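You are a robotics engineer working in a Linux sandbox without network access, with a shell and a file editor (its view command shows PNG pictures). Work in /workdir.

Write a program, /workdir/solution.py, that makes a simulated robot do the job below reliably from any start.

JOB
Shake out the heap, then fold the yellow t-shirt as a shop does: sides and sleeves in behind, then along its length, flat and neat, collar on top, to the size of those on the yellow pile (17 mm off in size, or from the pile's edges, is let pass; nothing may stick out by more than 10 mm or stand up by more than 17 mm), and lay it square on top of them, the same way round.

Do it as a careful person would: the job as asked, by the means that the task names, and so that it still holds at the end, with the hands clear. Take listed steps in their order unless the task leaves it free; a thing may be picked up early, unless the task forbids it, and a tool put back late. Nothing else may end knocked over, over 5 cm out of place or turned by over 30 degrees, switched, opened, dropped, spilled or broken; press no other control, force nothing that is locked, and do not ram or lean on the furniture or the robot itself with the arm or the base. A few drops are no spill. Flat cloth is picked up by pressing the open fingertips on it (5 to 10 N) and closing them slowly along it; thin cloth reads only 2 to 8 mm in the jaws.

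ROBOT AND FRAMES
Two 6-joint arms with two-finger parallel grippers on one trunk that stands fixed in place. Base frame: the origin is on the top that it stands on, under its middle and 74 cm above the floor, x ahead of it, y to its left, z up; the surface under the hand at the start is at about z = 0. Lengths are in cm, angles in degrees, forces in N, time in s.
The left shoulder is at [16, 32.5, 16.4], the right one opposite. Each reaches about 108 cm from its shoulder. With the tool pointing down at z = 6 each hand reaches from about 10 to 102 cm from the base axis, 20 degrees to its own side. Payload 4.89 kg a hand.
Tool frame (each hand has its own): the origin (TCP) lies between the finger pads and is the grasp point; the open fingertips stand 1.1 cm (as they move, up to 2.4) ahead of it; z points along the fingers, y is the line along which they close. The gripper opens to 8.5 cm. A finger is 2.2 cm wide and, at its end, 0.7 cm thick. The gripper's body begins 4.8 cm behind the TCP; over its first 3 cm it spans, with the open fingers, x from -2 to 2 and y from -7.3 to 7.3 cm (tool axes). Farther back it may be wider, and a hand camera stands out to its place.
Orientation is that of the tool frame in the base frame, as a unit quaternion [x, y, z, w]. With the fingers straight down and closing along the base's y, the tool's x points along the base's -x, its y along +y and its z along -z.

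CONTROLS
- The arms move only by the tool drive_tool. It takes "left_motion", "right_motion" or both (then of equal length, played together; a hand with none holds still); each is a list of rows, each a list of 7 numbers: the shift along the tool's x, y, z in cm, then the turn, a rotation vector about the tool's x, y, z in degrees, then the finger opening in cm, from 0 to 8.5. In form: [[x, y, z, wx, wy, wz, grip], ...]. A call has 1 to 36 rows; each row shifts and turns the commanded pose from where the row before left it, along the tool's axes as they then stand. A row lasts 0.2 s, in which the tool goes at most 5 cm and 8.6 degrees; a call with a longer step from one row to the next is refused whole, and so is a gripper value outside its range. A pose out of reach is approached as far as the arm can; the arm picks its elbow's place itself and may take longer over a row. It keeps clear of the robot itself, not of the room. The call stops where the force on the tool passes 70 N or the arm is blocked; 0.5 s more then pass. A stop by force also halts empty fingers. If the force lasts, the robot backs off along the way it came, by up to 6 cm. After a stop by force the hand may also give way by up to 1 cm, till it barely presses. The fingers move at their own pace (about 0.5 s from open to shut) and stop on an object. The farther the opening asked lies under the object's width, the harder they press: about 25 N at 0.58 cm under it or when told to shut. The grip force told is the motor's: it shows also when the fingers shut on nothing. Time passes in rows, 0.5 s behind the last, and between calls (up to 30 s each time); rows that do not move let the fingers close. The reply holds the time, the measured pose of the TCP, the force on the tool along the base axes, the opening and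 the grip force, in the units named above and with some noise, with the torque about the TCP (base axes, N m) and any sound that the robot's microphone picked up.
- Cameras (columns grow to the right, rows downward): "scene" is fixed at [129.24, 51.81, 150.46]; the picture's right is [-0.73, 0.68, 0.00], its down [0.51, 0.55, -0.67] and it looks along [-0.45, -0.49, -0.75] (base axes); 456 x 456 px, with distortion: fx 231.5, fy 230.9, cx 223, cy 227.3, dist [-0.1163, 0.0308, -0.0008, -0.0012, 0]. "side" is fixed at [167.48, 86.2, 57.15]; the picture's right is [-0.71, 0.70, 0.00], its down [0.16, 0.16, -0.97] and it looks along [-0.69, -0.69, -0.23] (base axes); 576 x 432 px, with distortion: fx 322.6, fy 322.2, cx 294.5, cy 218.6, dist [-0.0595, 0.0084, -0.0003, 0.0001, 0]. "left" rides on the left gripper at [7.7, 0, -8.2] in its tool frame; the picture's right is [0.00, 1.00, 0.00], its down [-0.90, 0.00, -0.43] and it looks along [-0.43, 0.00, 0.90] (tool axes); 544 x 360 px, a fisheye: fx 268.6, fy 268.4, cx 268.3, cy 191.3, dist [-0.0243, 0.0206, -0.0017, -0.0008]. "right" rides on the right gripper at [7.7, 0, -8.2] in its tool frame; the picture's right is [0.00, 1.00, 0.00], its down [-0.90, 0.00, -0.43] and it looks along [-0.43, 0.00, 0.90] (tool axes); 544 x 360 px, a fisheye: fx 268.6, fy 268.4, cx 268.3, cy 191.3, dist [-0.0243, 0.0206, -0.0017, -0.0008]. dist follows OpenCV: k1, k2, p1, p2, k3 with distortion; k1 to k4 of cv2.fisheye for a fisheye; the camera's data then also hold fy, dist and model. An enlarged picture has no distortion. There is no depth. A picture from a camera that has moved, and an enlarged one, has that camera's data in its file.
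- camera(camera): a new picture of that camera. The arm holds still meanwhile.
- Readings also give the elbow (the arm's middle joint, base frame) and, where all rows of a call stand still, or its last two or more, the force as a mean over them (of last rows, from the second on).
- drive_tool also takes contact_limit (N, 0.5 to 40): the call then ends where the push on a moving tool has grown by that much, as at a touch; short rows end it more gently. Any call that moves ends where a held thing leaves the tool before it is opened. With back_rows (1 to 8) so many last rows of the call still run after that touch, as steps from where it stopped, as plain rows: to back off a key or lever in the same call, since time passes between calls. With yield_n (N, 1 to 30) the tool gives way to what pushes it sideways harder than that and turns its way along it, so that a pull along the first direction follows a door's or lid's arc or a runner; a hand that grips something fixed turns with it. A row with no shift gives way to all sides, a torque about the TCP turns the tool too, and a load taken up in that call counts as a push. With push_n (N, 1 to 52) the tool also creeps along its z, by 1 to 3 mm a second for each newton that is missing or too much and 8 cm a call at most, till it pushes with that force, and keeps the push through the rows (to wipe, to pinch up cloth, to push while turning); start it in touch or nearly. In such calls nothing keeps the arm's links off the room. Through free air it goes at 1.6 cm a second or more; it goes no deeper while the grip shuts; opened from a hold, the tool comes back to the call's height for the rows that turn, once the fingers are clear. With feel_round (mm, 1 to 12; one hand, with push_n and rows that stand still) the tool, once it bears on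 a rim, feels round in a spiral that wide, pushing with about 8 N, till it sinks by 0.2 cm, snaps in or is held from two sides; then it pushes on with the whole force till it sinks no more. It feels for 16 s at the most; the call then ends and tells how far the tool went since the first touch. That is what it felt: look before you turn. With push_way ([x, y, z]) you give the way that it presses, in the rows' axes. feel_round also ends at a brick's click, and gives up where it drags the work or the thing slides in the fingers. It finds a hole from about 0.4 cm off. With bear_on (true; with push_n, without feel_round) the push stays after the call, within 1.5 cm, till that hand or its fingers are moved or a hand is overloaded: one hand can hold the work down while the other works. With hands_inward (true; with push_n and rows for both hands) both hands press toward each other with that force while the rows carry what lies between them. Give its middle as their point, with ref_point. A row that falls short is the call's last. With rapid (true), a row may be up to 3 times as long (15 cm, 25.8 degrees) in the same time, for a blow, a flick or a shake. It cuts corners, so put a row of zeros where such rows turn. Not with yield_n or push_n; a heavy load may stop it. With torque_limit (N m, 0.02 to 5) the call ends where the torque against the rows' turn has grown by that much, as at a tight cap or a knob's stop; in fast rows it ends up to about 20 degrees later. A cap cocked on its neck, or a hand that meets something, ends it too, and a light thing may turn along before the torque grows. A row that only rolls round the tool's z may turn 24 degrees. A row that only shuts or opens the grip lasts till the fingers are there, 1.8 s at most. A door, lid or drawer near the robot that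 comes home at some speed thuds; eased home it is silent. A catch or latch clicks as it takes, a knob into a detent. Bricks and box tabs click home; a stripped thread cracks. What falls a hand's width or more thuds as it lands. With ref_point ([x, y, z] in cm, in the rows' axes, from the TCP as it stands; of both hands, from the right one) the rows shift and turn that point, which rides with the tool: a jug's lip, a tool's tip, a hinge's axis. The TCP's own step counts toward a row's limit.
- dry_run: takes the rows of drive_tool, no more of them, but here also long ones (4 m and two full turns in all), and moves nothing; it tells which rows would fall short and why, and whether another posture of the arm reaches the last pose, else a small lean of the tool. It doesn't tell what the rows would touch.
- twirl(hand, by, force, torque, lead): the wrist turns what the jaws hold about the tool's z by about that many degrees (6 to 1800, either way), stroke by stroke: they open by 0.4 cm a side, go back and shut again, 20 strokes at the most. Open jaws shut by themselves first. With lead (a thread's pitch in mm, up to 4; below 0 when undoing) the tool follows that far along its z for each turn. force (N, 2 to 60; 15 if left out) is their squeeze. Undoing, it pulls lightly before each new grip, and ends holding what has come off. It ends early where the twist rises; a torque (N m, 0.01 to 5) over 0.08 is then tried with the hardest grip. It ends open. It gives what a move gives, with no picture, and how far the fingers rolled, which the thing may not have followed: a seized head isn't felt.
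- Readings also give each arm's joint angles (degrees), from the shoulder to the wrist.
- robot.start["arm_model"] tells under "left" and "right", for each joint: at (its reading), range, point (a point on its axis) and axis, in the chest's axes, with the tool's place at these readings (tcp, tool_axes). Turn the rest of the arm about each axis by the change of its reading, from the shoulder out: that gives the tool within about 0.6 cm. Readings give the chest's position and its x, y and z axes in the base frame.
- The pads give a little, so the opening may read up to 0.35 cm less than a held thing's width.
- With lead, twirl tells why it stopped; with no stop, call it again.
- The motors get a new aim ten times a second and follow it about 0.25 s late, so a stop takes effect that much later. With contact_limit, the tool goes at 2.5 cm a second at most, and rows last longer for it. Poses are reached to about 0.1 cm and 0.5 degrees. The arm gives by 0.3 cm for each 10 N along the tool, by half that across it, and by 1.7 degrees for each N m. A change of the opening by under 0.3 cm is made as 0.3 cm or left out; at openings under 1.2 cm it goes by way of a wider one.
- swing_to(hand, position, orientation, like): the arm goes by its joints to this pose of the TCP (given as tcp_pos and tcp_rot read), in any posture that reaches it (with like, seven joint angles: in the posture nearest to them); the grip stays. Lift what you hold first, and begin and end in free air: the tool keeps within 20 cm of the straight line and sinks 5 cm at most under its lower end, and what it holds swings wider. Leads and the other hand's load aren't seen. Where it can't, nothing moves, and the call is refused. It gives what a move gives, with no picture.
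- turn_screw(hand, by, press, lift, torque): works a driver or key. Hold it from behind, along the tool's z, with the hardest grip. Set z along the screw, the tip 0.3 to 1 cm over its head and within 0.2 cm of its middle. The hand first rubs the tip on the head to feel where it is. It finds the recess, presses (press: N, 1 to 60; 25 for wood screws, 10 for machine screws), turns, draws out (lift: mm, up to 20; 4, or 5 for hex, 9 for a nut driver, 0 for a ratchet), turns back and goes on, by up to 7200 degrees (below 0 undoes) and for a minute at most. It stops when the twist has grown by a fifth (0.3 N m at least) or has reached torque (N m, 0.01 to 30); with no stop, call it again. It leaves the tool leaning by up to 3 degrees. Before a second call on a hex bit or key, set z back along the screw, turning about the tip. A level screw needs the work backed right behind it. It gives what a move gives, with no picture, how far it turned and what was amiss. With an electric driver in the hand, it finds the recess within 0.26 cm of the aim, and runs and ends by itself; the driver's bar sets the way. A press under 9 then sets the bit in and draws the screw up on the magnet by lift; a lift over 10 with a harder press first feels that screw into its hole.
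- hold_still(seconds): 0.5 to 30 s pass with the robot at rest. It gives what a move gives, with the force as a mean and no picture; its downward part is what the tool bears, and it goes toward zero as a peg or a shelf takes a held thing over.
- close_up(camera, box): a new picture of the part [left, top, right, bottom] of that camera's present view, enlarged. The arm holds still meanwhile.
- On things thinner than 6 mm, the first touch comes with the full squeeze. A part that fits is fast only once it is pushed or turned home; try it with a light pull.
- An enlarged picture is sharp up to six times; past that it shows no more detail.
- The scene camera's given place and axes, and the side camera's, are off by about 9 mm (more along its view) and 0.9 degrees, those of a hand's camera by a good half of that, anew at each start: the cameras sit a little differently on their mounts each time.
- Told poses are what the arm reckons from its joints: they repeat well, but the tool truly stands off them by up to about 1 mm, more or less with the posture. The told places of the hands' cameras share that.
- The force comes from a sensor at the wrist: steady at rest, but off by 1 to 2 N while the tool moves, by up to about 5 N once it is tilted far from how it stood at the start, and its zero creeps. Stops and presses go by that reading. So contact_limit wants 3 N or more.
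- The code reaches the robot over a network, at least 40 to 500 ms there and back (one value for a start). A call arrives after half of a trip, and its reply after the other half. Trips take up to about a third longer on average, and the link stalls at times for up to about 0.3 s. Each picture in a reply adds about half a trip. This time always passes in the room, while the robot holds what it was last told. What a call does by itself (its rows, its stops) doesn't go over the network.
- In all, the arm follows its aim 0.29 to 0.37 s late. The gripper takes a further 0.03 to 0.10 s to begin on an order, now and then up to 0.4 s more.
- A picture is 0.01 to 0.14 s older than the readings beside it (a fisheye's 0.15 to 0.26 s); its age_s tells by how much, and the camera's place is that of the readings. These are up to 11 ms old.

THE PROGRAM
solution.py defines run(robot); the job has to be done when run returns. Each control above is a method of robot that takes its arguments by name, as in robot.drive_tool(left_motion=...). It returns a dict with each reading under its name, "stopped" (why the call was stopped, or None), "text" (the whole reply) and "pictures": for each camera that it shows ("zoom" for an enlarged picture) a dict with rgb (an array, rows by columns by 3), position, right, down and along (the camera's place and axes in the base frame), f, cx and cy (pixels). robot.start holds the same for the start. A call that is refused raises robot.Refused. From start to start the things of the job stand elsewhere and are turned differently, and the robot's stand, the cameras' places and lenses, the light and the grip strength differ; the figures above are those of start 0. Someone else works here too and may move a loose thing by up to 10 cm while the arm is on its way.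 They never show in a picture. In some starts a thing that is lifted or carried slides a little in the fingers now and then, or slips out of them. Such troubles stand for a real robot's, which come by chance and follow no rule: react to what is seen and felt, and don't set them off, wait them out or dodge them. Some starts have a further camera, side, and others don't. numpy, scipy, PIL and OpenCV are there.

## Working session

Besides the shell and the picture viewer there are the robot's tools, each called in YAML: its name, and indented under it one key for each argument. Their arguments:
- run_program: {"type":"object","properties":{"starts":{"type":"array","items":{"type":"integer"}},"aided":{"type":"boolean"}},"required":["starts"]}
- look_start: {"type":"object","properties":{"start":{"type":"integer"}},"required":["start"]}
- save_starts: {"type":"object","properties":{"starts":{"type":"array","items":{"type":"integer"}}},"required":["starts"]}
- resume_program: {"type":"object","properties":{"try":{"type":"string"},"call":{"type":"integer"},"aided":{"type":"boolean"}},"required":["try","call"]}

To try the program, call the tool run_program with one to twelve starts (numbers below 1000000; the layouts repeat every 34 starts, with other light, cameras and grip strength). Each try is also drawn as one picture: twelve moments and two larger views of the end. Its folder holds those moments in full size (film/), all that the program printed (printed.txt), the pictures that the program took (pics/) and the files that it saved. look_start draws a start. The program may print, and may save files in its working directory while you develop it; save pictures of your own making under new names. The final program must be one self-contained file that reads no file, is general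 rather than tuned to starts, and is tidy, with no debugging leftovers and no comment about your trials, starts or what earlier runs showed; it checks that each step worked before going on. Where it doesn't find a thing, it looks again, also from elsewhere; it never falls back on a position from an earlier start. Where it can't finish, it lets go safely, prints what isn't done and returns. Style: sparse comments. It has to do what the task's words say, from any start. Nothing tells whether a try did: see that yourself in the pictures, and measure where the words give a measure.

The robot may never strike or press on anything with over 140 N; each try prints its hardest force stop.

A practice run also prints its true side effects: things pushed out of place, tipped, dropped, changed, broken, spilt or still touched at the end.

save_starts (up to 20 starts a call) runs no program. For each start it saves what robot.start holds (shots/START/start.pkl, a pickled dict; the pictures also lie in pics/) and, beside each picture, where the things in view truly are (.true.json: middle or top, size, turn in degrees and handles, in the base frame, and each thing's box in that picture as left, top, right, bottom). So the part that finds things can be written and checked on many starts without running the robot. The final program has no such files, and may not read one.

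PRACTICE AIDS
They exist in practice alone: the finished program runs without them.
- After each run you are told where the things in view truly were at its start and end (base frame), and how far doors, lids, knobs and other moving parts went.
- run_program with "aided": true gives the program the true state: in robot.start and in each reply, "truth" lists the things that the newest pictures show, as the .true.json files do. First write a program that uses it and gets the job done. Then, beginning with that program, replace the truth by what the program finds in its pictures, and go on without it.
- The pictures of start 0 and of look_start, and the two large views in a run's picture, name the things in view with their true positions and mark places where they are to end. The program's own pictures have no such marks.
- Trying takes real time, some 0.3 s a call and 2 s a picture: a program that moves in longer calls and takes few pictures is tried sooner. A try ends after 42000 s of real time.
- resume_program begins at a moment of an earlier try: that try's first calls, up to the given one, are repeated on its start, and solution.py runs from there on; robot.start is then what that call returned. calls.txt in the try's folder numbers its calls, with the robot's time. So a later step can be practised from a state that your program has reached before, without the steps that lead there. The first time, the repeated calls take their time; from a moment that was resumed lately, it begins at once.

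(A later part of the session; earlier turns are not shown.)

```bash
cd /workdir; cat src/h_places.py
```

```text
# ---------------------------------------------------------------- choosing where to work

def edge_spots(outline):
    return np.concatenate([np.linspace(a, b, 5)[1:] for a, b in zip(outline, np.roll(outline, -1, axis=0))])


def mirrored(half):
    return np.concatenate([half, np.array(half[::-1]) * [1, -1]])


def by_cost(things):
    return sorted(things, key=lambda thing: thing.cost)


class Layout:
    """Ranks the places on the table for laying the shirt out and for folding it."""

    def __init__(self, planner):
        self.planner, self.scene, self.arms = planner, planner.scene, planner.rig.arms
        self.grid, self.missed = Grid((15, 0), 92, 4.0), []
        self.ease = {z: [self._ease(arm, z) for arm in self.arms] for z in (0.0, HANG)}
        spots = MAP.points()[::5, ::5, :2][self.scene.free[::5, ::5] > 10]
        self.angles = np.tile(np.arange(0, 360, 15), len(spots))
        self.centres = np.repeat(spots, 24, axis=0)
        ways = np.stack([np.cos(np.radians(self.angles)), np.sin(np.radians(self.angles))], -1)
        self.axes = np.stack([ways, ways[:, ::-1] * [-1, 1]], 1)
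        self.pile_ways = {side: self._pile_way(side) for side in (1, -1)}
        self.pile_sides = {side: way[0] for side, way in self.pile_ways.items()}
        self.folding = self._folding_zone()
        self.opening = self._opening_places(1) + self._opening_places(-1)
        self.lines = self._line_places(0) + self._line_places(1)
        brief = lambda lays: [(l.end.round().tolist(), round(bearing(l.way)), l.side, round(float(l.cost), 1)) for l in by_cost(lays)[:10]]  # dev
        log("layout", self.behind, self.bound, self.pile_ways, "\n  folding", {k: brief(v) for k, v in self.folding.items()}, "\n  opening", brief(self.opening), "\n  lines", brief(self.lines))  # dev

    def _ease(self, arm, z):
        tips = self.grid.points(z)[:, :, None]
        leans = np.array([size * heading(way) for size in (25, 50) for way in range(0, 360, 45)] + [(0, 0)])
        states = np.zeros((*tips.shape[:2], len(leans), 7))
        states[..., 3] = np.degrees(np.arctan2(tips[..., 1] - arm.base[1], tips[..., 0] - arm.base[0]))
        states[..., 4:6] = leans
        rots = rotations(states)
        room = arm.solve(tips - REACH * rots[..., 2], rots)[2]
        return np.minimum((strain(room) + (leans ** 2).sum(1) / 700).min(-1), 100)

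    def _ring(self, left, right):
        return np.stack([self.arms[0].base[:2] + 0 * left, left, right, self.arms[1].base[:2] + 0 * right], -2)

    def _crossing(self, left, right):
        ring = self._ring(left, right)
        return 0.08 * np.maximum(0, 15 - segment_gaps(ring[..., None, :2, :], ring[..., None, 2:, :])[..., 0, 0]) ** 2

    def effort(self, left, right, z=0.0):
        """A quick guess at the cost of having the hands at these places."""
        return sum(self.grid.sample(ease, tip) for ease, tip in zip(self.ease[z], (left, right))) + self._crossing(left, right)

    def is_behind(self, left, right):
        """Whether the arms and the cloth between these places pass behind the mast."""
        ring = self._ring(left, right)
        return wrap(np.diff(np.degrees(np.arctan2(ring[..., 1], ring[..., 0] - MAST_X)))).sum(-1) > 0

    def _xy(self, u, v):
        """That spot of the shirt for every candidate place."""
        return self.centres + np.array([u - LENGTH / 2, v]) @ self.axes

    def _holding(self, left, right, z=0.0):
        """The effort of a hold from which the cloth can be carried within the chosen zone."""
        spots = self._xy(*left), self._xy(*right)
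        return self.effort(*spots, z) + 300 * (self.is_behind(*spots) != self.behind)

    def _pair(self, u, v):
        return self.effort(self._xy(u, v), self._xy(u, -v))

    def _crowding(self, outline):
        ring = np.array([self._xy(*uv) for uv in edge_spots(outline)])
        margin, apart = (np.min([MAP.sample(room, spots) for spots in ring], axis=0) for room in (self.scene.free, self.scene.apart))
        return 0.25 * (np.maximum(0, 5 - margin) ** 2 + np.maximum(0, 6 - apart) ** 2) + 10 * np.maximum(0, -margin) + 1e3 * (margin < -5)

    def _sweep(self, u, gap):
        """The cost of the mast being in the way of cloth that is laid out toward u."""
        beyond = np.abs(np.einsum("kij,kj->ki", self.axes, self._xy(u - LAY_BACK / 2, 0))) - [LAY_BACK / 2, gap / 2]
        return 3 * np.maximum(0, 2.5 - beyond.max(-1)) ** 2

    def _laying(self, u, side, gap):
        return sum(self._holding((along, side * gap / 2), (along, -side * gap / 2), z) for along, z in ((u - LAY_BACK, HANG), (u, 0.0)))

    def _best(self, costs, count):
        """The cheapest candidates that differ from one another."""
        costs, chosen, apart = costs.copy(), [], 7.0 if count < 20 else 3.0
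        while len(chosen) < count and costs.min() < self.bound:
            k = costs.argmin()
            chosen.append(k)
            costs[(np.linalg.norm(self.centres - self.centres[k], axis=1) < apart) & (np.abs(wrap(self.angles - self.angles[k])) < 3 * apart)] = np.inf
        return chosen

    def _pile_way(self, side):
        """The cost of laying the shirt on the pile, with the run-up and the narrowing of the hold that it takes."""
        pile, best = self.scene.pile, (np.inf, 6.0, 0.0)
        for extra, run_up, narrower in ((0, 6.0, 0.0), (4, 3.0, 0.0), (12, 3.0, 2.0), (20, 3.0, 4.0)):
            if extra < best[0]:
                packet = Box(pile.centre, pile.angle, pile.length - 0.5, pile.width - narrower)
                best = min(best, (extra + self.planner.fit(pile_keys(Path(), pile, side, packet, run_up)).cost, run_up, narrower))
        return best

    def _folding_zone(self):
        """Folding places before the mast; on a cramped table, the cheaper ones of a longer search before and behind it."""
        found = []
        for self.behind, self.bound, self.tries in ((False, 120.0, 12), (False, 300.0, 45), (True, 300.0, 45)):
            places = {side: self._folding_places(side) for side in (1, -1)}
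            found += [(lay.cost, self.behind, places) for lay in places[1] + places[-1]]
            if found and self.bound < 300:
                break
        if not found:
            raise Trouble("there is no room to fold the shirt")
        _, self.behind, places = min(found, key=lambda entry: entry[0])
        return places

    def _folding_places(self, side):
        """Lays, with the left hand on that side, after which the shirt can be folded and taken to the pile."""
        pile, crowding = self.scene.pile, self._crowding(OUTLINE - [[2, 0]] * (OUTLINE[:, :1] < 5))
        costs = crowding + self._laying(HEM_GRIP[0], side, HEM_SPAN) + self._sweep(HEM_GRIP[0], HEM_SPAN)
        for flap in (1, -1):
            spots = [[self._xy(u, flap * across) for u, across in (grip, (grip[0], pile.width - grip[1]))] for grip in SIDE_GRIPS]
            costs += np.minimum(*(sum(self.effort(*pair) for pair in zip(*spots[::order])) for order in (1, -1)))
        costs += np.min([self._pair(LENGTH - 1, 7.7 * s) + self._pair(3 + draw, 7.7 * s) + 5 * draw for s in (1, -1) for draw in DRAWS], axis=0)
        if not self.behind:
            costs += np.minimum(*(self._pair(pile.length - 2, 7.7 * s) + cost - min(self.pile_sides.values()) for s, cost in self.pile_sides.items()))
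        lays = []
        for k in self._best(costs, self.tries):
            frame = Frame(self._xy(0, 0)[k], self.angles[k])
            lay = Lay(frame.xy((HEM_GRIP[0] - 1.3, 0)), frame.angle, side, crowding[k])
            bound = min([self.bound] + [other.cost + (20 if self.tries < 20 else 10) for other in lays])
            lay.cost += self.planner.fit(lay.finish(Path(), HEM_SPAN), bound=bound).cost
            if lay.cost < bound:
                lay.cost += self._hem_pinch(frame, side, 25.0)
                lay.cost += self.folding_cost(frame, bound - lay.cost)
            if lay.cost < bound:
                lays.append(lay)
        return lays

    def _hem_pinch(self, frame, side, most):
        points = frame.xy(HEM_GRIP * [[1, side], [1, -side]])
        plan = self.planner.fit(pinch_path(points, 0.0, hand_line(frame.angle + 90 * side), 2.7), bound=most)
        return min(most, plan.cost + 3 * self._crossing(*points))

    def _opening_places(self, side):
        """Lays by the tips, after which the hem can be taken to a folding place whichever face is up."""
        crowding = self._crowding(mirrored([(LENGTH - 32, 17), (LENGTH - 8, 17), (LENGTH, SLEEVE_SPAN / 2 + 2)]))
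        least = min(lay.cost for lay in self.folding[1] + self.folding[-1])
        folding = {s: min([lay.cost - least for lay in lays], default=100.0) for s, lays in self.folding.items()}

        def onward(pinch):
            return sum(np.minimum(*(pinch[s] + folding[s * face] for s in (1, -1))) for face in (1, -1)) / 2

        costs = crowding + onward({s: 1.5 * self._holding((LENGTH - 28, -s * 14), (LENGTH - 28, s * 14)) for s in (1, -1)})
        lays = []
        for k in self._best(costs + self._laying(LENGTH, side, SLEEVE_SPAN) + self._sweep(LENGTH, SLEEVE_SPAN), self.tries):
            lay = Lay(self._xy(LENGTH, 0)[k], self.angles[k], side, crowding[k])
            lay.cost += self.planner.fit(lay.finish(Path(), SLEEVE_SPAN), bound=self.bound).cost
            if lay.cost < np.inf:
                frames = [Frame(lay.end + ahead * lay.way, self.angles[k] + 180) for ahead in (10, 15)]
                lay.cost += onward({s: sum(self._hem_pinch(frame, s, 100.0) for frame in frames) / 2 for s in (1, -1)})
                lays.append(lay)
        return lays

    def _line_places(self, i):
        """Lays by that hand alone, after which both hands can take the two ends."""
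        costs = self._crowding(mirrored([(LENGTH - 46, 8), (LENGTH, 8)]))
        costs += np.minimum(*(self._holding(*[(LENGTH - 40, 0), (LENGTH, 0)][::order]) for order in (1, -1)))
        reach = sum(self.grid.sample(self.ease[z][i], self._xy(u, 0)) for u, z in ((LENGTH - LAY_BACK, HANG), (LENGTH, 0.0)))
        lays = []
        for k in self._best(costs + reach + self._sweep(LENGTH, 14), 8):
            lay = Lay(self._xy(LENGTH, 0)[k], self.angles[k], 1, costs[k], i)
            lay.cost += self.planner.alone(lay.finish(Path(), 0), i).cost
            lays += [lay] if lay.cost < np.inf else []
        return lays

    def folding_cost(self, frame, bound):
        pile, least, cost = self.scene.pile, min(self.pile_sides.values()), 0.0
        for flap in (1, -1):
            cost += self.side_fold(frame, SIDE_GRIPS * [1, flap], 1.5, bound - cost).cost
        fold = self.hem_fold(Box(frame.xy((LENGTH / 2, 0)), frame.angle, LENGTH, pile.width - 0.8), bound - cost)
        cost += fold.cost - least
        return cost + (self.towing if self.behind else self.placing)(fold.outcome, bound - cost).cost if cost < bound else np.inf

    def _cheapest(self, paths, bound):
        best = NO_PLAN
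        for path in sorted(paths, key=lambda path: self.effort(*path.marks[1][:, :2])):
            if bound > 0:
                best = by_cost([best, self.planner.fit(path, bound=min(bound, best.cost))])[0]
        return best

    def _trespass(self, *outlines):
        """How far these outlines go beyond the free part of the table, and how far into what stands on it."""
        spots = np.concatenate([edge_spots(outline) for outline in outlines])
        return np.array([-MAP.sample(room, spots).min() for room in (self.scene.free, self.scene.apart)])

    def tug(self, frame, grips, shift, bound=250.0):
        """Shifts the flat shirt by a sleeve and a hem corner."""
        lines = {order: hand_line(frame.angle + 90 - 90 * order) for order in (1, -1)}
        return self._cheapest([drag_path(frame.xy(grips[::-order]), line, shift @ frame.axes) for order, line in lines.items()], bound)

    def tug_reach(self, frame):
        """How far across there is room to draw the shirt, and to draw it back."""
        costs = {0: 200.0}
        for across in (7, -7, 4.5, -4.5):
            aside, grips = Frame(frame.xy((0, across)), frame.angle), SIDE_GRIPS * [1, np.sign(across)]
            if (self._trespass(aside.xy(OUTLINE)) < [7, 1]).all():
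                there, back = self.tug(frame, grips, (0, across), 100.0), self.tug(aside, grips * [1, -1], (0, -across), 100.0)
                costs[across] = there.cost + back.cost - 10 * abs(across)
        log("tugs", costs)  # dev
        return min(costs, key=costs.get)

    def side_fold(self, frame, grips, level, bound=250.0):
        return self._cheapest([side_fold_path(frame, grips, self.scene.pile.width, level, order) for order in (1, -1)], bound)

    def hem_fold(self, strip, bound=250.0, depth=1.1):
        """Folds the hem up to the collar, drawing the strip along first if the hands have no room there."""
        best, crease = NO_PLAN, max(self.scene.pile.length + 0.5, strip.length / 2)
        for draw in DRAWS:
            plan = self._cheapest([hem_fold_path(strip, crease, side, draw, depth) for side in (1, -1)], min(bound, best.cost) - 5 * draw)
            if plan is not NO_PLAN:
                best, plan.cost = plan, plan.cost + 5 * draw
                best.outcome = Box(strip.xy((draw + crease / 2, 0)), strip.angle, crease - 1, strip.width + 0.6)
        return best

    def placing(self, packet, bound=250.0):
        sides = [side for side, cost in self.pile_sides.items() if cost < bound] or [1, -1]
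        ways = [(side, *self.pile_ways[side][1:]) for side in sides]
        return self._cheapest([place_path(packet.narrowed(by), self.scene.pile, side, run_up) for side, run_up, by in ways], bound)

    def patting(self, along, across, opening):
        """Plans that press two spots across the pile's top, at once or else one after the other."""
        pile, sides = self.scene.pile, (across, -across)
        plans = [self._cheapest([pat_path(pile, along, (v, -v), opening) for v in sides], 1.8)]
        if plans[0] is NO_PLAN:
            plans = [by_cost(self.planner.alone(pat_path(pile, along, (v, v), opening), i, 90) for i in (0, 1))[0] for v in sides]
        return [plan for plan in plans if plan is not NO_PLAN]

    def towing(self, packet, bound=250.0):
        """One hand draws the folded shirt to where both can take it to the pile."""
        ways, best = [], NO_PLAN
        for far, turn in itertools.product(range(6, 70, 6), range(-48, 49, 3)):
            goal, passed = towed(packet, far, turn), [towed(packet, gone, turn).corners() for gone in np.linspace(0, far, 7)[1:]]
            grips = {side: grips_of(goal, goal.length - 2, side)[0] for side in (1, -1)}
            guess = min(self.effort(*grips[s]) + 300 * self.is_behind(*grips[s]) + cost for s, cost in self.pile_sides.items())
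            overhang, overlap = self._trespass(*passed)
            if guess < bound and overhang < 0.5 and overlap < 0:
                extra = far / 20 + abs(turn) / 10 + 2 * max(0, overlap + 3.5) ** 2
                ways.append((guess + extra, extra, far, turn, goal))
        for guess, extra, far, turn, goal in sorted(ways, key=lambda way: way[0])[:20]:
            if guess + 3 < best.cost:
                plan = by_cost(self.planner.alone(tow_path(packet, far, turn), i, bound=60) for i in (0, 1))[0]
                cost = plan.cost + extra + (self.placing(goal, min(bound, best.cost)).cost if plan is not NO_PLAN else 0)
                if cost < min(bound, best.cost):
                    best, plan.cost, plan.outcome = plan, cost, goal
        return best

    def spreading(self, options, opening, gap, twists):
        """The cheapest of the options (the two hands' grips, lays), as a plan whose outcome is its lay."""
        best, tries = NO_PLAN, []
        for points, lays in options:
            line = hand_line(bearing(points[0] - points[1]))
            if lays and self.is_behind(*points) == self.behind and sum(dist(points, pair) < 4 for pair in self.missed) < 2:
                pinches = self.planner.plans(pinch_path(points, 0.0, line, opening), twists, 100.0)[:3]
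                tries += [(pinches[0].cost + lay.cost + abs(lay.line - line) / 90, points, lay, pinches) for lay in lays if pinches]
        for least, points, lay, pinches in sorted(tries, key=lambda entry: entry[0])[:8]:
            if least < best.cost:
                pairs = [pinch.twists for pinch in pinches] if len(twists) > 4 else twists
                plan = self.planner.fit(lay.path_from(points, 0.0, opening, gap), pairs, min(self.bound + 30, best.cost - lay.cost))
                if plan.cost + lay.cost < best.cost:
                    best, plan.cost, plan.outcome = plan, plan.cost + lay.cost, lay
        return best

    def trailing(self, points, z):
        """One hand pinches the first of these spots that it can, and lays the cloth out in a line."""
        for point, lay in itertools.product(points, by_cost(self.lines)[:6]):
            plan = self.planner.alone(lay.path_from(np.array([point, point]), z, 3.0, 0), lay.hand, 30)
            if plan is not NO_PLAN:
                plan.outcome = lay
                return plan
        raise Trouble("the shirt is out of reach")

    def setting_down(self, i, place):
        """That hand lays what it holds at that place out in a line."""
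        lays = [lay for lay in self.lines if lay.hand == i]
        for lay in sorted(lays, key=lambda lay: lay.cost + dist(lay.top, place) / 3):
            plan = self.planner.alone(lay.finish(Path(), 0), i)
            if plan is not NO_PLAN:
                plan.outcome = lay
                return plan
        return NO_PLAN
```

```bash
cd /workdir; cat src/i_eyes.py src/j_hands.py
```

```text
# ---------------------------------------------------------------- looking

SURVEY = [pose((48, 26), 50, 0, 8.5, (8, 0)), pose((42, 26), 48, -75, 8.5, (3, -10)),
          pose((22, 18), 48, 0, 8.5, (45, 0)), pose((45, 25), 45, 70, 8.5, (3, 8))]
MIRROR = np.array([1, -1, 1, -1, 1, -1, 1])


class Eyes:
    """The two hand cameras."""

    def __init__(self, rig):
        self.rig, self.errors, self.table = rig, np.zeros((2, 6)), None
        self.lenses = [View(rig.robot.start["pictures"][hand]) for hand in HANDS]
        rot = rotations(rig.state[0])
        self.mount_place, self.mount_axes = (self.lenses[0].place - rig.state[0, :3]) @ rot, self.lenses[0].axes @ rot

    def shoot(self, i, around=None):
        if around is None:
            reply = self.rig.robot.camera(camera=HANDS[i])
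        else:
            spots = self._pixels(i, self.rig.state[i], around)
            limit = self.lenses[i].clear.shape[::-1]
            box = np.clip([spots.min(0), spots.max(0)], 0, limit).round().astype(int)
            reply = self.rig.robot.close_up(camera=HANDS[i], box=box.ravel().tolist())
        view = View(reply["pictures"][HANDS[i] if around is None else "zoom"], i)
        view.hide(*blockers(self.rig.arms, self.rig.state, i))
        view.remount(self.errors[i])
        keep(TAG[0], dict(pic=reply["pictures"][HANDS[i] if around is None else "zoom"], state=self.rig.state.copy(), truth=reply.get("truth"), cam=HANDS[i], errors=self.errors))  # dev
        tell(reply)  # dev
        return view

    def survey(self, rise=0.0):
        views = []
        for state in SURVEY:
            state = changed(state, (0, -rise, rise))
            self.rig.travel(state, state * MIRROR)
            self.rig.settle()
            views += [self.shoot(0), self.shoot(1)]
        self.errors = calibrate(views)
        return views

    def _camera(self, states):
        rots = rotations(states)
        return states[..., :3] + rots @ self.mount_place, self.mount_axes @ rots.swapaxes(-1, -2)

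    def _pixels(self, i, states, points):
        places, axes = self._camera(states)
        return self.lenses[i].project((points - places[..., None, :]) @ axes.swapaxes(-1, -2))

    def _vantage(self, points, distance, earlier, apart):
        """The hand, and the states of both, for a good view of the points from above and not as the earlier ones."""
        rig, count, middle, best = self.rig, 400, points.mean(0), (np.inf,)
        for i in (0, 1):
            states = np.zeros((count, 2, 7))
            yaws = rig.random.uniform(-np.pi, np.pi, count)
            states[:, i, 3], states[..., 6] = np.degrees(yaws), 8.5
            states[:, i, 4:6] = 14 * np.c_[np.cos(yaws), np.sin(yaws)] + rig.random.normal(0, 14, (count, 2))
            places, axes = self._camera(states[:, i])
            sights = unit(axes[:, 2] - 0.21 * axes[:, 1])
            farther = rig.random.uniform(0.85, 1.15, (count, 1))
            states[:, i, :3] = middle - distance * farther * sights - places
            costs = (1 + sights[:, 2]) * 30 + 10 * (farther[:, 0] - 1) ** 2
            costs += np.linalg.norm(states[:, i, :3] - rig.state[i, :3], axis=1) / 50
            costs += np.abs([rig.unwound(i, state)[3] - rig.state[i, 3] for state in states[:, i]]) / 90
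            for view in earlier:
                costs += np.maximum(0, apart - np.degrees(np.arccos(sights @ unit(middle - view.place)))) ** 2 / 10
            spots = self._pixels(i, states[:, i], points)
            outside = ((spots < 5) | (spots > np.array(self.lenses[i].clear.shape[::-1]) - 5)).any(-1)
            eyes = self._camera(states[:, i])[0][:, None] + 0 * points
            lines = np.stack([eyes + unit(points - eyes), points + 0 * eyes], -2)
            for k, parked in enumerate(self._parking(1 - i)):
                states[:, 1 - i] = parked
                links, radii = blockers(rig.arms, states, i)
                hidden = outside | (segment_gaps(lines, links) < radii).any(-1)
                total = costs + 40 * hidden.mean(1) + 3 * strain(rig.room(states)) + 0.7 * (k > 0)
                total += np.maximum(0, -15 - MAP.sample(self.table, states[..., :2])).sum(1)
                best = min(best, (total.min(), i, states[total.argmin()].copy()), key=lambda entry: entry[0])
        return best[1:]

    def _parking(self, i):
        state, arm = self.rig.state[i], self.rig.arms[i]
        ways = [way * np.sign(arm.base[1]) for way in (-50, 0, 50, 110)]
        return [changed(state, z=max(state[2], 20), grip=8.5)] + [pose(arm.base[:2] + 36 * heading(way), 30, way, 8.5) for way in ways]

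    def look(self, centre, z, radius, distance, apart=18.0, enlarged=True):
        """Two views of that disc, from directions that many degrees apart."""
        points = np.array([at(centre + radius * share * heading(way), z) for share in (0.5, 1) for way in range(0, 360, 30)])
        points = points[enlarged | (MAP.sample(self.table, points[:, :2]) > -2)]
        views = []
        for _ in range(6):
            i, states = self._vantage(points, distance, views, apart)
            try:
                self.rig.travel(*states)
            except Trouble as trouble:
                print("Looking from elsewhere:", trouble)
                continue
            self.rig.settle()
            views.append(self.shoot(i, points if enlarged else None))
            if len(views) == 2:
                return views
        raise Trouble("the cameras cannot be brought over the work")


class Shape:
    """The outline of one yellow thing on a level plane, and the middle of its print's red part (None if unseen)."""

    def __init__(self, views, centre, z, table, shunned, border=-0.5):
        self.grid = grid = Grid(centre, 45, 0.2)
        xy = grid.points()[..., :2]
        allowed = (MAP.sample(table, xy) > 0) & (MAP.sample(shunned, xy) < 0.5)
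        seen, yellow, patches, red = zip(*(self._layers(*view.flat(grid, z), allowed) for view in views))
        pieces = grid.pieces(grid.close(votes(yellow, seen) > 0.99, -0.35), 100)
        if not pieces:
            raise Trouble("nothing yellow is seen there")
        self.mask = ndimage.binary_fill_holes(pieces[0])
        self.depth, self.rim, self.inner = grid.depth(self.mask), grid.outline(self.mask), xy[self.mask][::7]
        self.area, self.centre = self.mask.sum() * grid.cell ** 2, self.inner.mean(0)
        within = grid.grow(grid.fill(hull(self.rim)), -border)
        reds = grid.pieces((votes(red, seen) > 0.4) & within, 5)
        self.red = xy[reds[0]].mean(0) if reds else None
        self.printed = xy[reds[0] | (votes(patches, seen) > 0.4) & within & grid.grow(reds[0], 8)].mean(0) if reds else None
        self.reds = [(xy[r].mean(0).round(1).tolist(), round(r.sum() * 0.04, 1)) for r in reds]  # dev
        self.cut = (grid.sample(grid.depth(np.any(seen, axis=0)), self.rim) < 0.7).mean()
        self.known = grid.depth(np.any(seen, axis=0) & allowed)

    def _layers(self, rgb, seen, allowed):
        grid = self.grid
        yellow, red = colours(rgb, seen & allowed)
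        yellow = grid.close(yellow & seen & allowed, 0.3)
        shade = grey(rgb)
        busy = (grid.blur((shade - grid.blur(shade, 0.5)) ** 2, 0.6) > 0.075 ** 2) & seen & allowed & ~yellow
        patches, red = (grid.close(grid.close(layer, 0.4), -thin) for layer, thin in ((busy, 0.9), (busy & red, 0.5)))
        return seen, ndimage.binary_fill_holes(yellow), patches, red

    def red_side(self, frame):
        """How far the print's red part lies toward v, from the print's middle and the shirt's; 0 without a print."""
        return 0.0 if self.red is None else frame.uv(2 * self.red - self.printed)[1]

    def inside(self, point, depth):
        """The nearest spot that lies that deep in the cloth."""
        deep = self.grid.points()[self.depth >= depth][:, :2]
        return deep[np.linalg.norm(deep - point, axis=1).argmin()]

    def hem(self, halves=(HALF_WIDTH, HALF_WIDTH), reach=13.0, angles=range(0, 360, 10)):
        """The frame in which the hem and the ends of the two sides fit the outline best, and their mean miss."""
        marks = np.array([(LENGTH, v) for v in np.linspace(1.5 - halves[1], halves[0] - 1.5, 12)]
                         + [(LENGTH - u, v) for u in np.linspace(2, reach, 8) for v in (halves[0], -halves[1])])

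        def misses(guess):
            spots = Frame(guess[:2], guess[2]).xy(marks - [LENGTH, 0])
            return self.grid.sample(self.depth, spots) - 0.85 * np.clip(self.grid.sample(self.known, spots), -5, 0)

        def miss(guess):
            printed = self.red is not None and (self.red - guess[:2]) @ heading(guess[2]) > -10
            return np.minimum(np.abs(misses(guess)), 2.5).mean() + printed

        guesses = []
        for angle in angles:
            u, v = Frame((0, 0), angle).uv(self.inner).T
            band = v[u > u.max() - 10]
            guesses.append([*Frame((0, 0), angle).xy((u.max() - 1, (band.min() + band.max() - halves[0] + halves[1]) / 2)), angle])
        fits = [least_squares(misses, guess, loss="cauchy", f_scale=0.5, x_scale=[1, 1, 4], diff_step=1e-3).x for guess in sorted(guesses, key=miss)[:6]]
        best = min(fits, key=miss)
        return Frame(best[:2] - LENGTH * heading(best[2]), best[2]), miss(best)

    def edge(self, frame, side, low, high):
        """How far out the outline runs on that side, at each cm between the two u."""
        u, v = frame.uv(self.rim).T
        return np.array([np.max(side * v[np.abs(u - spot) < 0.5], initial=0.0) for spot in np.arange(low, high + 0.1)])

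    def lies_flat(self, frame):
        """Whether the shirt lies face down at its full length, with both shoulders and sleeves out."""
        u, v = frame.uv(self.rim).T
        spots = frame.xy(np.concatenate([SHOULDER, SHOULDER * [1, -1]]))
        tucked = (np.minimum(self.grid.sample(self.known, spots) - 0.5, 0) - self.grid.sample(self.depth, spots)).max()
        log("   tucked", round(tucked, 1), "top", u.min().round(1), "reach", v.max().round(1), v.min().round(1))  # dev
        return self.red is None and u.min() < 2.2 and tucked < 2.5 and min(v.max(), -v.min()) > 17

    def hem_lays_worth(self, frame):
        """How often in a row it is worth laying the shirt out by this hem."""
        u, v = frame.uv(self.rim).T
        log("   armpits", [u[side * v > HALF_WIDTH + 1.5].max(initial=0).round(1) for side in (1, -1)])  # dev
        return 0 if u[np.abs(v) > HALF_WIDTH + 1.5].max(initial=0) > 30 else 4 if u.min() < 2.2 else 2

    def squared(self, frame, sides, width):
        """The frame in which the folded edges lie as they should."""
        u = np.arange(6, 42)
        offsets = np.mean([side * (self.edge(frame, side, u[0], u[-1]) - crease_at(u, width) - 0.15) for side in sides], axis=0)
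        slope, offset = np.polyfit(u, offsets, 1)
        return Frame(frame.xy((0, offset)), frame.angle + math.degrees(slope))

    def jut(self, box):
        return box.outside(self.rim).max()

    def hem_corner(self, frame, side, across, depth):
        """The spot that far across the hem and that deep in it."""
        end = self.edge(Frame(frame.origin, frame.angle - 90), 1, -side * across, -side * across)[0]
        return self.inside(frame.xy((min(end, LENGTH + 1) - depth, side * across)), depth - 0.1)

    def side_grips(self, frame, side):
        """The tip of the sleeve and the corner of the hem on that side, as (u, v)."""
        u, v = frame.uv(self.rim).T
        k = np.argmax(np.where(u < 22, side * v - 0.45 * u, -np.inf))
        tip = np.array([u[k], v[k]])
        sleeve = tip + 1.5 * unit([14, side * 15] - tip)
        hem = (LENGTH - 1.6, side * (np.median(self.edge(frame, side, LENGTH - 4, LENGTH - 2)) - 1.1))
        return frame.uv([self.inside(frame.xy(sleeve), 1.1), self.inside(frame.xy(hem), 0.9)])

    def sleeve_area(self, frame, side):
        u, v = frame.uv(self.inner).T
        return self.area * np.mean((u < 24) & (side * v > HALF_WIDTH + 0.8))

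    def box(self, angle, exact=False):
        """The rectangle of a folded shirt whose u runs along that angle, about or exactly."""
        frame = Frame(self.centre, angle)
        for _ in range(2):
            reach = int(np.ptp(frame.uv(self.rim)[:, 0]) / 2 - 4)
            left, right = (self.edge(frame, side, -reach, reach) for side in (1, -1))
            middle = (left - right) / 2
            slope, offset = (0.0, np.median(middle[reach:])) if exact else np.polyfit(np.arange(-reach, reach + 1), middle, 1)
            frame = Frame(frame.xy((0, offset)), frame.angle + math.degrees(math.atan(slope)))
        ahead, behind = (np.percentile(self.edge(Frame(frame.origin, frame.angle - 90), side, -7, 7), 80) for side in (1, -1))
        return Box(frame.xy(((ahead - behind) / 2, 0)), frame.angle, ahead + behind, np.median(left + right))

    def corners(self):
        """The tips of the outline, each with its sharpness."""
        ring = hull(self.rim)
        near = [(np.linalg.norm(self.inner - point, axis=1) < 3.5).sum() * 7 * self.grid.cell ** 2 for point in ring]
        chosen = []
        for k in np.argsort(near):
            if all(dist(ring[k], point) > 5 for point, _ in chosen):
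                chosen.append((ring[k], 1 - near[k] / (0.5 * math.pi * 3.5 ** 2)))
        return chosen


def relief(views, grid, heights):
    """The height of each cell, where the weave looks the same in all views."""
    def weave(view, z):
        image = cv2.cvtColor(view.flat(grid, z)[0], cv2.COLOR_RGB2GRAY)
        image = grid.blur(image, 0.08) - grid.blur(image, 0.5)
        return image / np.sqrt(grid.blur(image ** 2, 0.6) + 2.0)

    costs = np.array([grid.blur(np.var([weave(view, z) for view in views], axis=0), 0.7) for z in heights])
    best = np.clip(costs.argmin(0), 1, len(heights) - 2)
    below, there, above = (np.take_along_axis(costs, best[None] + k, 0)[0] for k in (-1, 0, 1))
    return heights[best] + (heights[1] - heights[0]) * np.clip((below - above) / (2 * (below - 2 * there + above) + 1e-9), -1, 1)


def pile_shape(views, centre, z, table, shunned=False):
    return Shape(views, centre, z, table, shunned | (np.linalg.norm(MAP.points()[..., :2] - centre, axis=-1) > 19), 2.0)


def as_pile(views, centre, table, shunned=False):
    """The folded shirts that the views show there, with the side of their print's red part; None for anything else."""
    heights = relief(views, Grid(centre, 6, 0.1), np.arange(0.5, 14, 0.25))
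    top = float(np.median(heights))
    shape = pile_shape(views, centre, top - 0.8, table, shunned)
    middle, sides, angle = cv2.minAreaRect(shape.rim.astype(np.float32))
    log("as_pile", top, np.median(np.abs(heights - top)), shape.area / np.prod(sides), sides, shape.reds, shape.cut)  # dev
    if np.median(np.abs(heights - top)) > 0.4 or shape.area < 0.82 * np.prod(sides) or shape.red is None:
        return None
    angle += 90 * (sides[1] > sides[0])
    box = shape.box(angle + 180 * ((shape.red - middle) @ heading(angle) < 0))
    pile = Box(box.centre, box.angle, box.length + 0.7, box.width + 0.7, top + 0.6)
    pile.red_side, pile.red = shape.red_side(pile), pile.uv(shape.red)
    log("pile", pile.centre.round(2), np.round([pile.angle, pile.length, pile.width, pile.top, pile.red_side], 2))  # dev
    return pile


class Top:
    """What lies on top of the pile."""

    def __init__(self, views, pile, table):
        grid = Grid(pile.centre, 14, 0.1)
        self.pile, self.shape = pile, pile_shape(views, pile.centre, pile.top + 0.6, table)
        spots = grid.points()[::5, ::5, :2]
        inner = pile.outside(spots) < -2.5
        heights = ndimage.median_filter(relief(views, grid, np.arange(2, 16, 0.25))[::5, ::5], 7)[inner] - pile.top
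        self.raised = spots[inner][heights > 0.3]
        self.covered, self.peak = (heights > 0.3).mean(), np.percentile(heights, 99)

    def neat(self):
        """Whether a shirt of the pile's size covers it flatly, within its edges and with the print where theirs is."""
        sides = np.sort(cv2.minAreaRect(self.shape.rim.astype(np.float32))[1])
        fits = self.shape.jut(self.pile) < 1.8 and (np.abs(sides - [self.pile.width, self.pile.length]) < [1.6, 1.9]).all()
        shift = np.inf if self.shape.red is None else np.abs(self.pile.uv(self.shape.red) - self.pile.red + [1.3, 0]).max()
        log("top covered %.2f peak %.2f jut %.2f" % (self.covered, self.peak, self.shape.jut(self.pile)), sides.round(1), "print", None if self.shape.red is None else (self.pile.uv(self.shape.red) - self.pile.red).round(2), self.shape.reds)  # dev
        return self.covered > 0.85 and self.peak < 4.0 and fits and shift < 2.2

    def grips(self):
        """Spots well within what lies there."""
        goals = self.raised.mean(0) + np.array([(0, 0), (4, 0), (-4, 0), (0, 4), (0, -4)])
        return self.raised[cKDTree(self.raised).query(goals)[1]]


# ---------------------------------------------------------------- carrying out plans

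PRESS, STIFFNESS = 7.3, 33.0


class Hands:
    """Pinches cloth and takes it through a plan's stages."""

    def __init__(self, rig):
        self.rig, self.used = rig, np.array([True, True])

    def holding(self, least=0.1):
        return np.array([least < self.rig.width(i) < 2.2 and self.rig.state[i, 6] == 0 for i in (0, 1)])

    def press(self, goal):
        """Presses the fingertips down; tells whether they met nothing well above the goal."""
        rig, level = self.rig, goal[:, 2].copy()
        zero = np.array([rig.force(i)[2] for i in (0, 1)])
        for _ in range(8):
            rig.follow([goal], contact_limit=12)
            push = np.array([rig.force(i)[2] for i in (0, 1)]) - zero
            say(rig, "press %s" % push.round(1))  # dev
            if ((push > 4) & (rig.state[:, 2] > level + 3)).any():
                return False
            off = self.used & (np.abs(push - PRESS) > 3.3)
            if not off.any():
                break
            heights = np.where(push < 1.5, np.minimum(goal[:, 2], rig.state[:, 2] - 0.3), rig.state[:, 2] + (push - PRESS) / STIFFNESS)
            goal = rig.state.copy()
            goal[off, 2] = np.maximum(heights, level - 0.8)[off]
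        return True

    def approach(self, plan):
        self.used = plan.used
        self.rig.travel(*plan.states[0])
        plan.states[..., 3] += 360 * np.round((self.rig.state[:, 3] - plan.states[0, :, 3]) / 360)

    def pinch(self, plan, inward=None, least=0.14):
        """Presses the open fingertips on the cloth and closes them along it; tells whether the hands hold it."""
        try:
            self.approach(plan)
        except Trouble as trouble:
            print("Not pinched:", trouble)
            return False
        rig, opening, goal = self.rig, plan["above"][..., 6].min(), plan["pinch"][0]
        goal[:, 6] = opening
        goal[:, 2] += 0.4 * np.sin(np.radians(np.hypot(goal[:, 4], goal[:, 5]))) - 0.08
        if self.press(goal):
            rows = self.closing(opening) if inward is None else self.gathering(opening, inward)
            rows[-2::-2, :, :4] += [(*0.11 * heading(yaw), 0, 1.0) for yaw in rig.state[:, 3]]
            rig.play(rows)
            say(rig, "pinched")  # dev
            if self.holding(least)[self.used].all():
                return True
        self.let_go()
        return False

    def closing(self, opening):
        rows = np.repeat(self.rig.state[None], 4, axis=0)
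        rows[..., 6] = opening * np.array([0.72, 0.45, 0.2, 0])[:, None]
        return rows

    def gathering(self, opening, inward):
        """Rows in which the inner finger stays put on the cloth while the outer one pushes its edge up."""
        gaps, across = np.linspace(opening, 0.8, 7), rotations(self.rig.state)[..., 1]
        rows = np.repeat(self.rig.state[None], len(gaps), axis=0)
        rows[..., :3] += (opening - np.r_[gaps[1:], 0.8])[:, None, None] / 2 * across * np.sign(across[:, :2] @ inward)[:, None]
        rows[..., 6] = np.r_[gaps[:-1], 0][:, None]
        return rows

    def check_hold(self):
        if not self.holding()[self.used].all():
            raise Trouble("the shirt slipped out of a hand")

    def move(self, keys, step=4.6, firm=False):
        """Follows the keys; where the cloth slips out of a hand, it goes on unless the hold has to be firm."""
        rig = self.rig
        way = rows = densify(np.concatenate([rig.state[None], keys]), step)
        for _ in range(4):
            stopped = rig.play(rows)
            say(rig, "moved")  # dev
            if firm:
                self.check_hold()
            if stopped and "left the tool" not in stopped:
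                break
            if np.abs(way[-1] - rig.state)[:, :3].max() < 1.5:
                return
            reached = np.abs(way - rig.state)[..., :3].sum((1, 2)).argmin()
            rows = densify(np.concatenate([rig.state[None], way[min(reached + 1, len(way) - 1):]]))
        raise Trouble("the arms were stopped on their way")

    def amend(self, plan, stage, change):
        """Changes the plan from that stage on by as much of the change as the arms have room for."""
        later = plan.states[np.flatnonzero(plan.stages == stage)[0]:]
        shares = [share for share in (0.25, 0.5, 0.75, 1) if self.rig.room(densify(later + share * change, 2.0)).min() > 2.6]
        later += max(shares, default=0) * change

    def stretch(self, plan, most):
        """Moves the hands apart till the cloth is taut, and fits the rest of the plan to that."""
        rig, planned = self.rig, plan["stretch"][-1]
        left, right = fingertips(planned)
        apart = np.array([[1], [-1]]) * np.r_[unit(left - right), 0, 0, 0, 0] / 2
        widest = max([extra for extra in np.linspace(0, most, 7) if rig.room(planned + extra * apart) > 2.8], default=0)
        rig.follow([planned + widest * apart], contact_limit=4)
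        say(rig, "stretched")  # dev
        self.check_hold()
        log("gap", round(dist(*fingertips(rig.state)) - 0.9, 1))  # dev
        self.amend(plan, "shake", (dist(*fingertips(rig.state)) - 0.9 - dist(left, right)) * apart)

    def shake(self, plan):
        down, up = plan["shake"]
        self.move([up], firm=True)
        self.rig.follow([down, down, up, up, down, down, up], step=14, turn=24, rapid=True)
        say(self.rig, "shaken")  # dev
        self.check_hold()

    def lay_out(self, plan, by_hem=False):
        """Lifts the pinched cloth and lays it out; two hands draw it taut first, and shake it unless they hold its hem."""
        self.move(plan["lift"], firm=True)
        if self.used.all():
            self.stretch(plan, 3.8 if by_hem else 9.0)
            if not by_hem:
                self.shake(plan)
        self.lay_down(plan)

    def lay_down(self, plan):
        self.move(np.concatenate([plan["shake"][-1:], plan["lay"]]), step=3, firm=True)
        self.release(plan)

    def lay_on_pile(self, plan, way):
        """Lays the folded shirt down once it hangs still; a thicker bite has taken up more of its length."""
        bite = np.clip((self.rig.width(0) + self.rig.width(1)) / 2 - 0.78, -0.1, 0.25)
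        self.amend(plan, "lay", np.r_[-5 * bite * way, np.zeros(5)])
        self.move(plan["lift"], step=3.2, firm=True)
        self.rig.settle(1.5)
        self.check_hold()
        self.move(plan["lay"], step=3.2)
        self.withdraw(plan)

    def pat(self, plan):
        """Presses the cloth flat with the open fingertips."""
        self.approach(plan)
        above, goal = plan["above"][0], plan["pinch"][0]
        goal[:, 6] = above[:, 6]
        self.rig.follow([goal], contact_limit=10)
        say(self.rig, "patted")  # dev
        self.rig.follow([above], step=2)

    def release(self, plan):
        """Parts the fingers a little and wipes them off the cloth."""
        opened = plan["open"][-1]
        self.rig.follow([opened, opened, plan["wipe"][-1], plan["rise"][-1]], step=1.2 * np.array([1, 1, 1, 3.8]))
        say(self.rig, "released")  # dev

    def withdraw(self, plan):
        """Draws the lower finger out from under the fold while the upper one lifts off it."""
        rig, opened = self.rig, plan["open"][-1]
        opened[:, 2] = rig.state[:, 2] + 2.8 * np.abs(rotations(opened)[:, 2, 1])
        rows = np.linspace(rig.state, opened, 9)[1:]
        rows[..., 6] = np.linspace(0.8, opened[:, 6], 8)
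        rig.play(np.concatenate([rows, densify(np.array([opened, opened, plan["rise"][-1]]), 2.0)]))
        say(rig, "released")  # dev

    def let_go(self):
        """Opens the fingers, low down if they hold cloth, and lifts them clear."""
        rig = self.rig
        if self.holding().any():
            rig.follow([[changed(state, z=min(state[2], 10)) for state in rig.state]], contact_limit=8)
        opened = np.array([changed(state, (0, 0, 0.3), grip=max(state[6], 4.0)) for state in rig.state])
        rig.follow([opened, [changed(state, z=max(state[2], 14)) for state in opened]], step=[0.11, 4.6])
```

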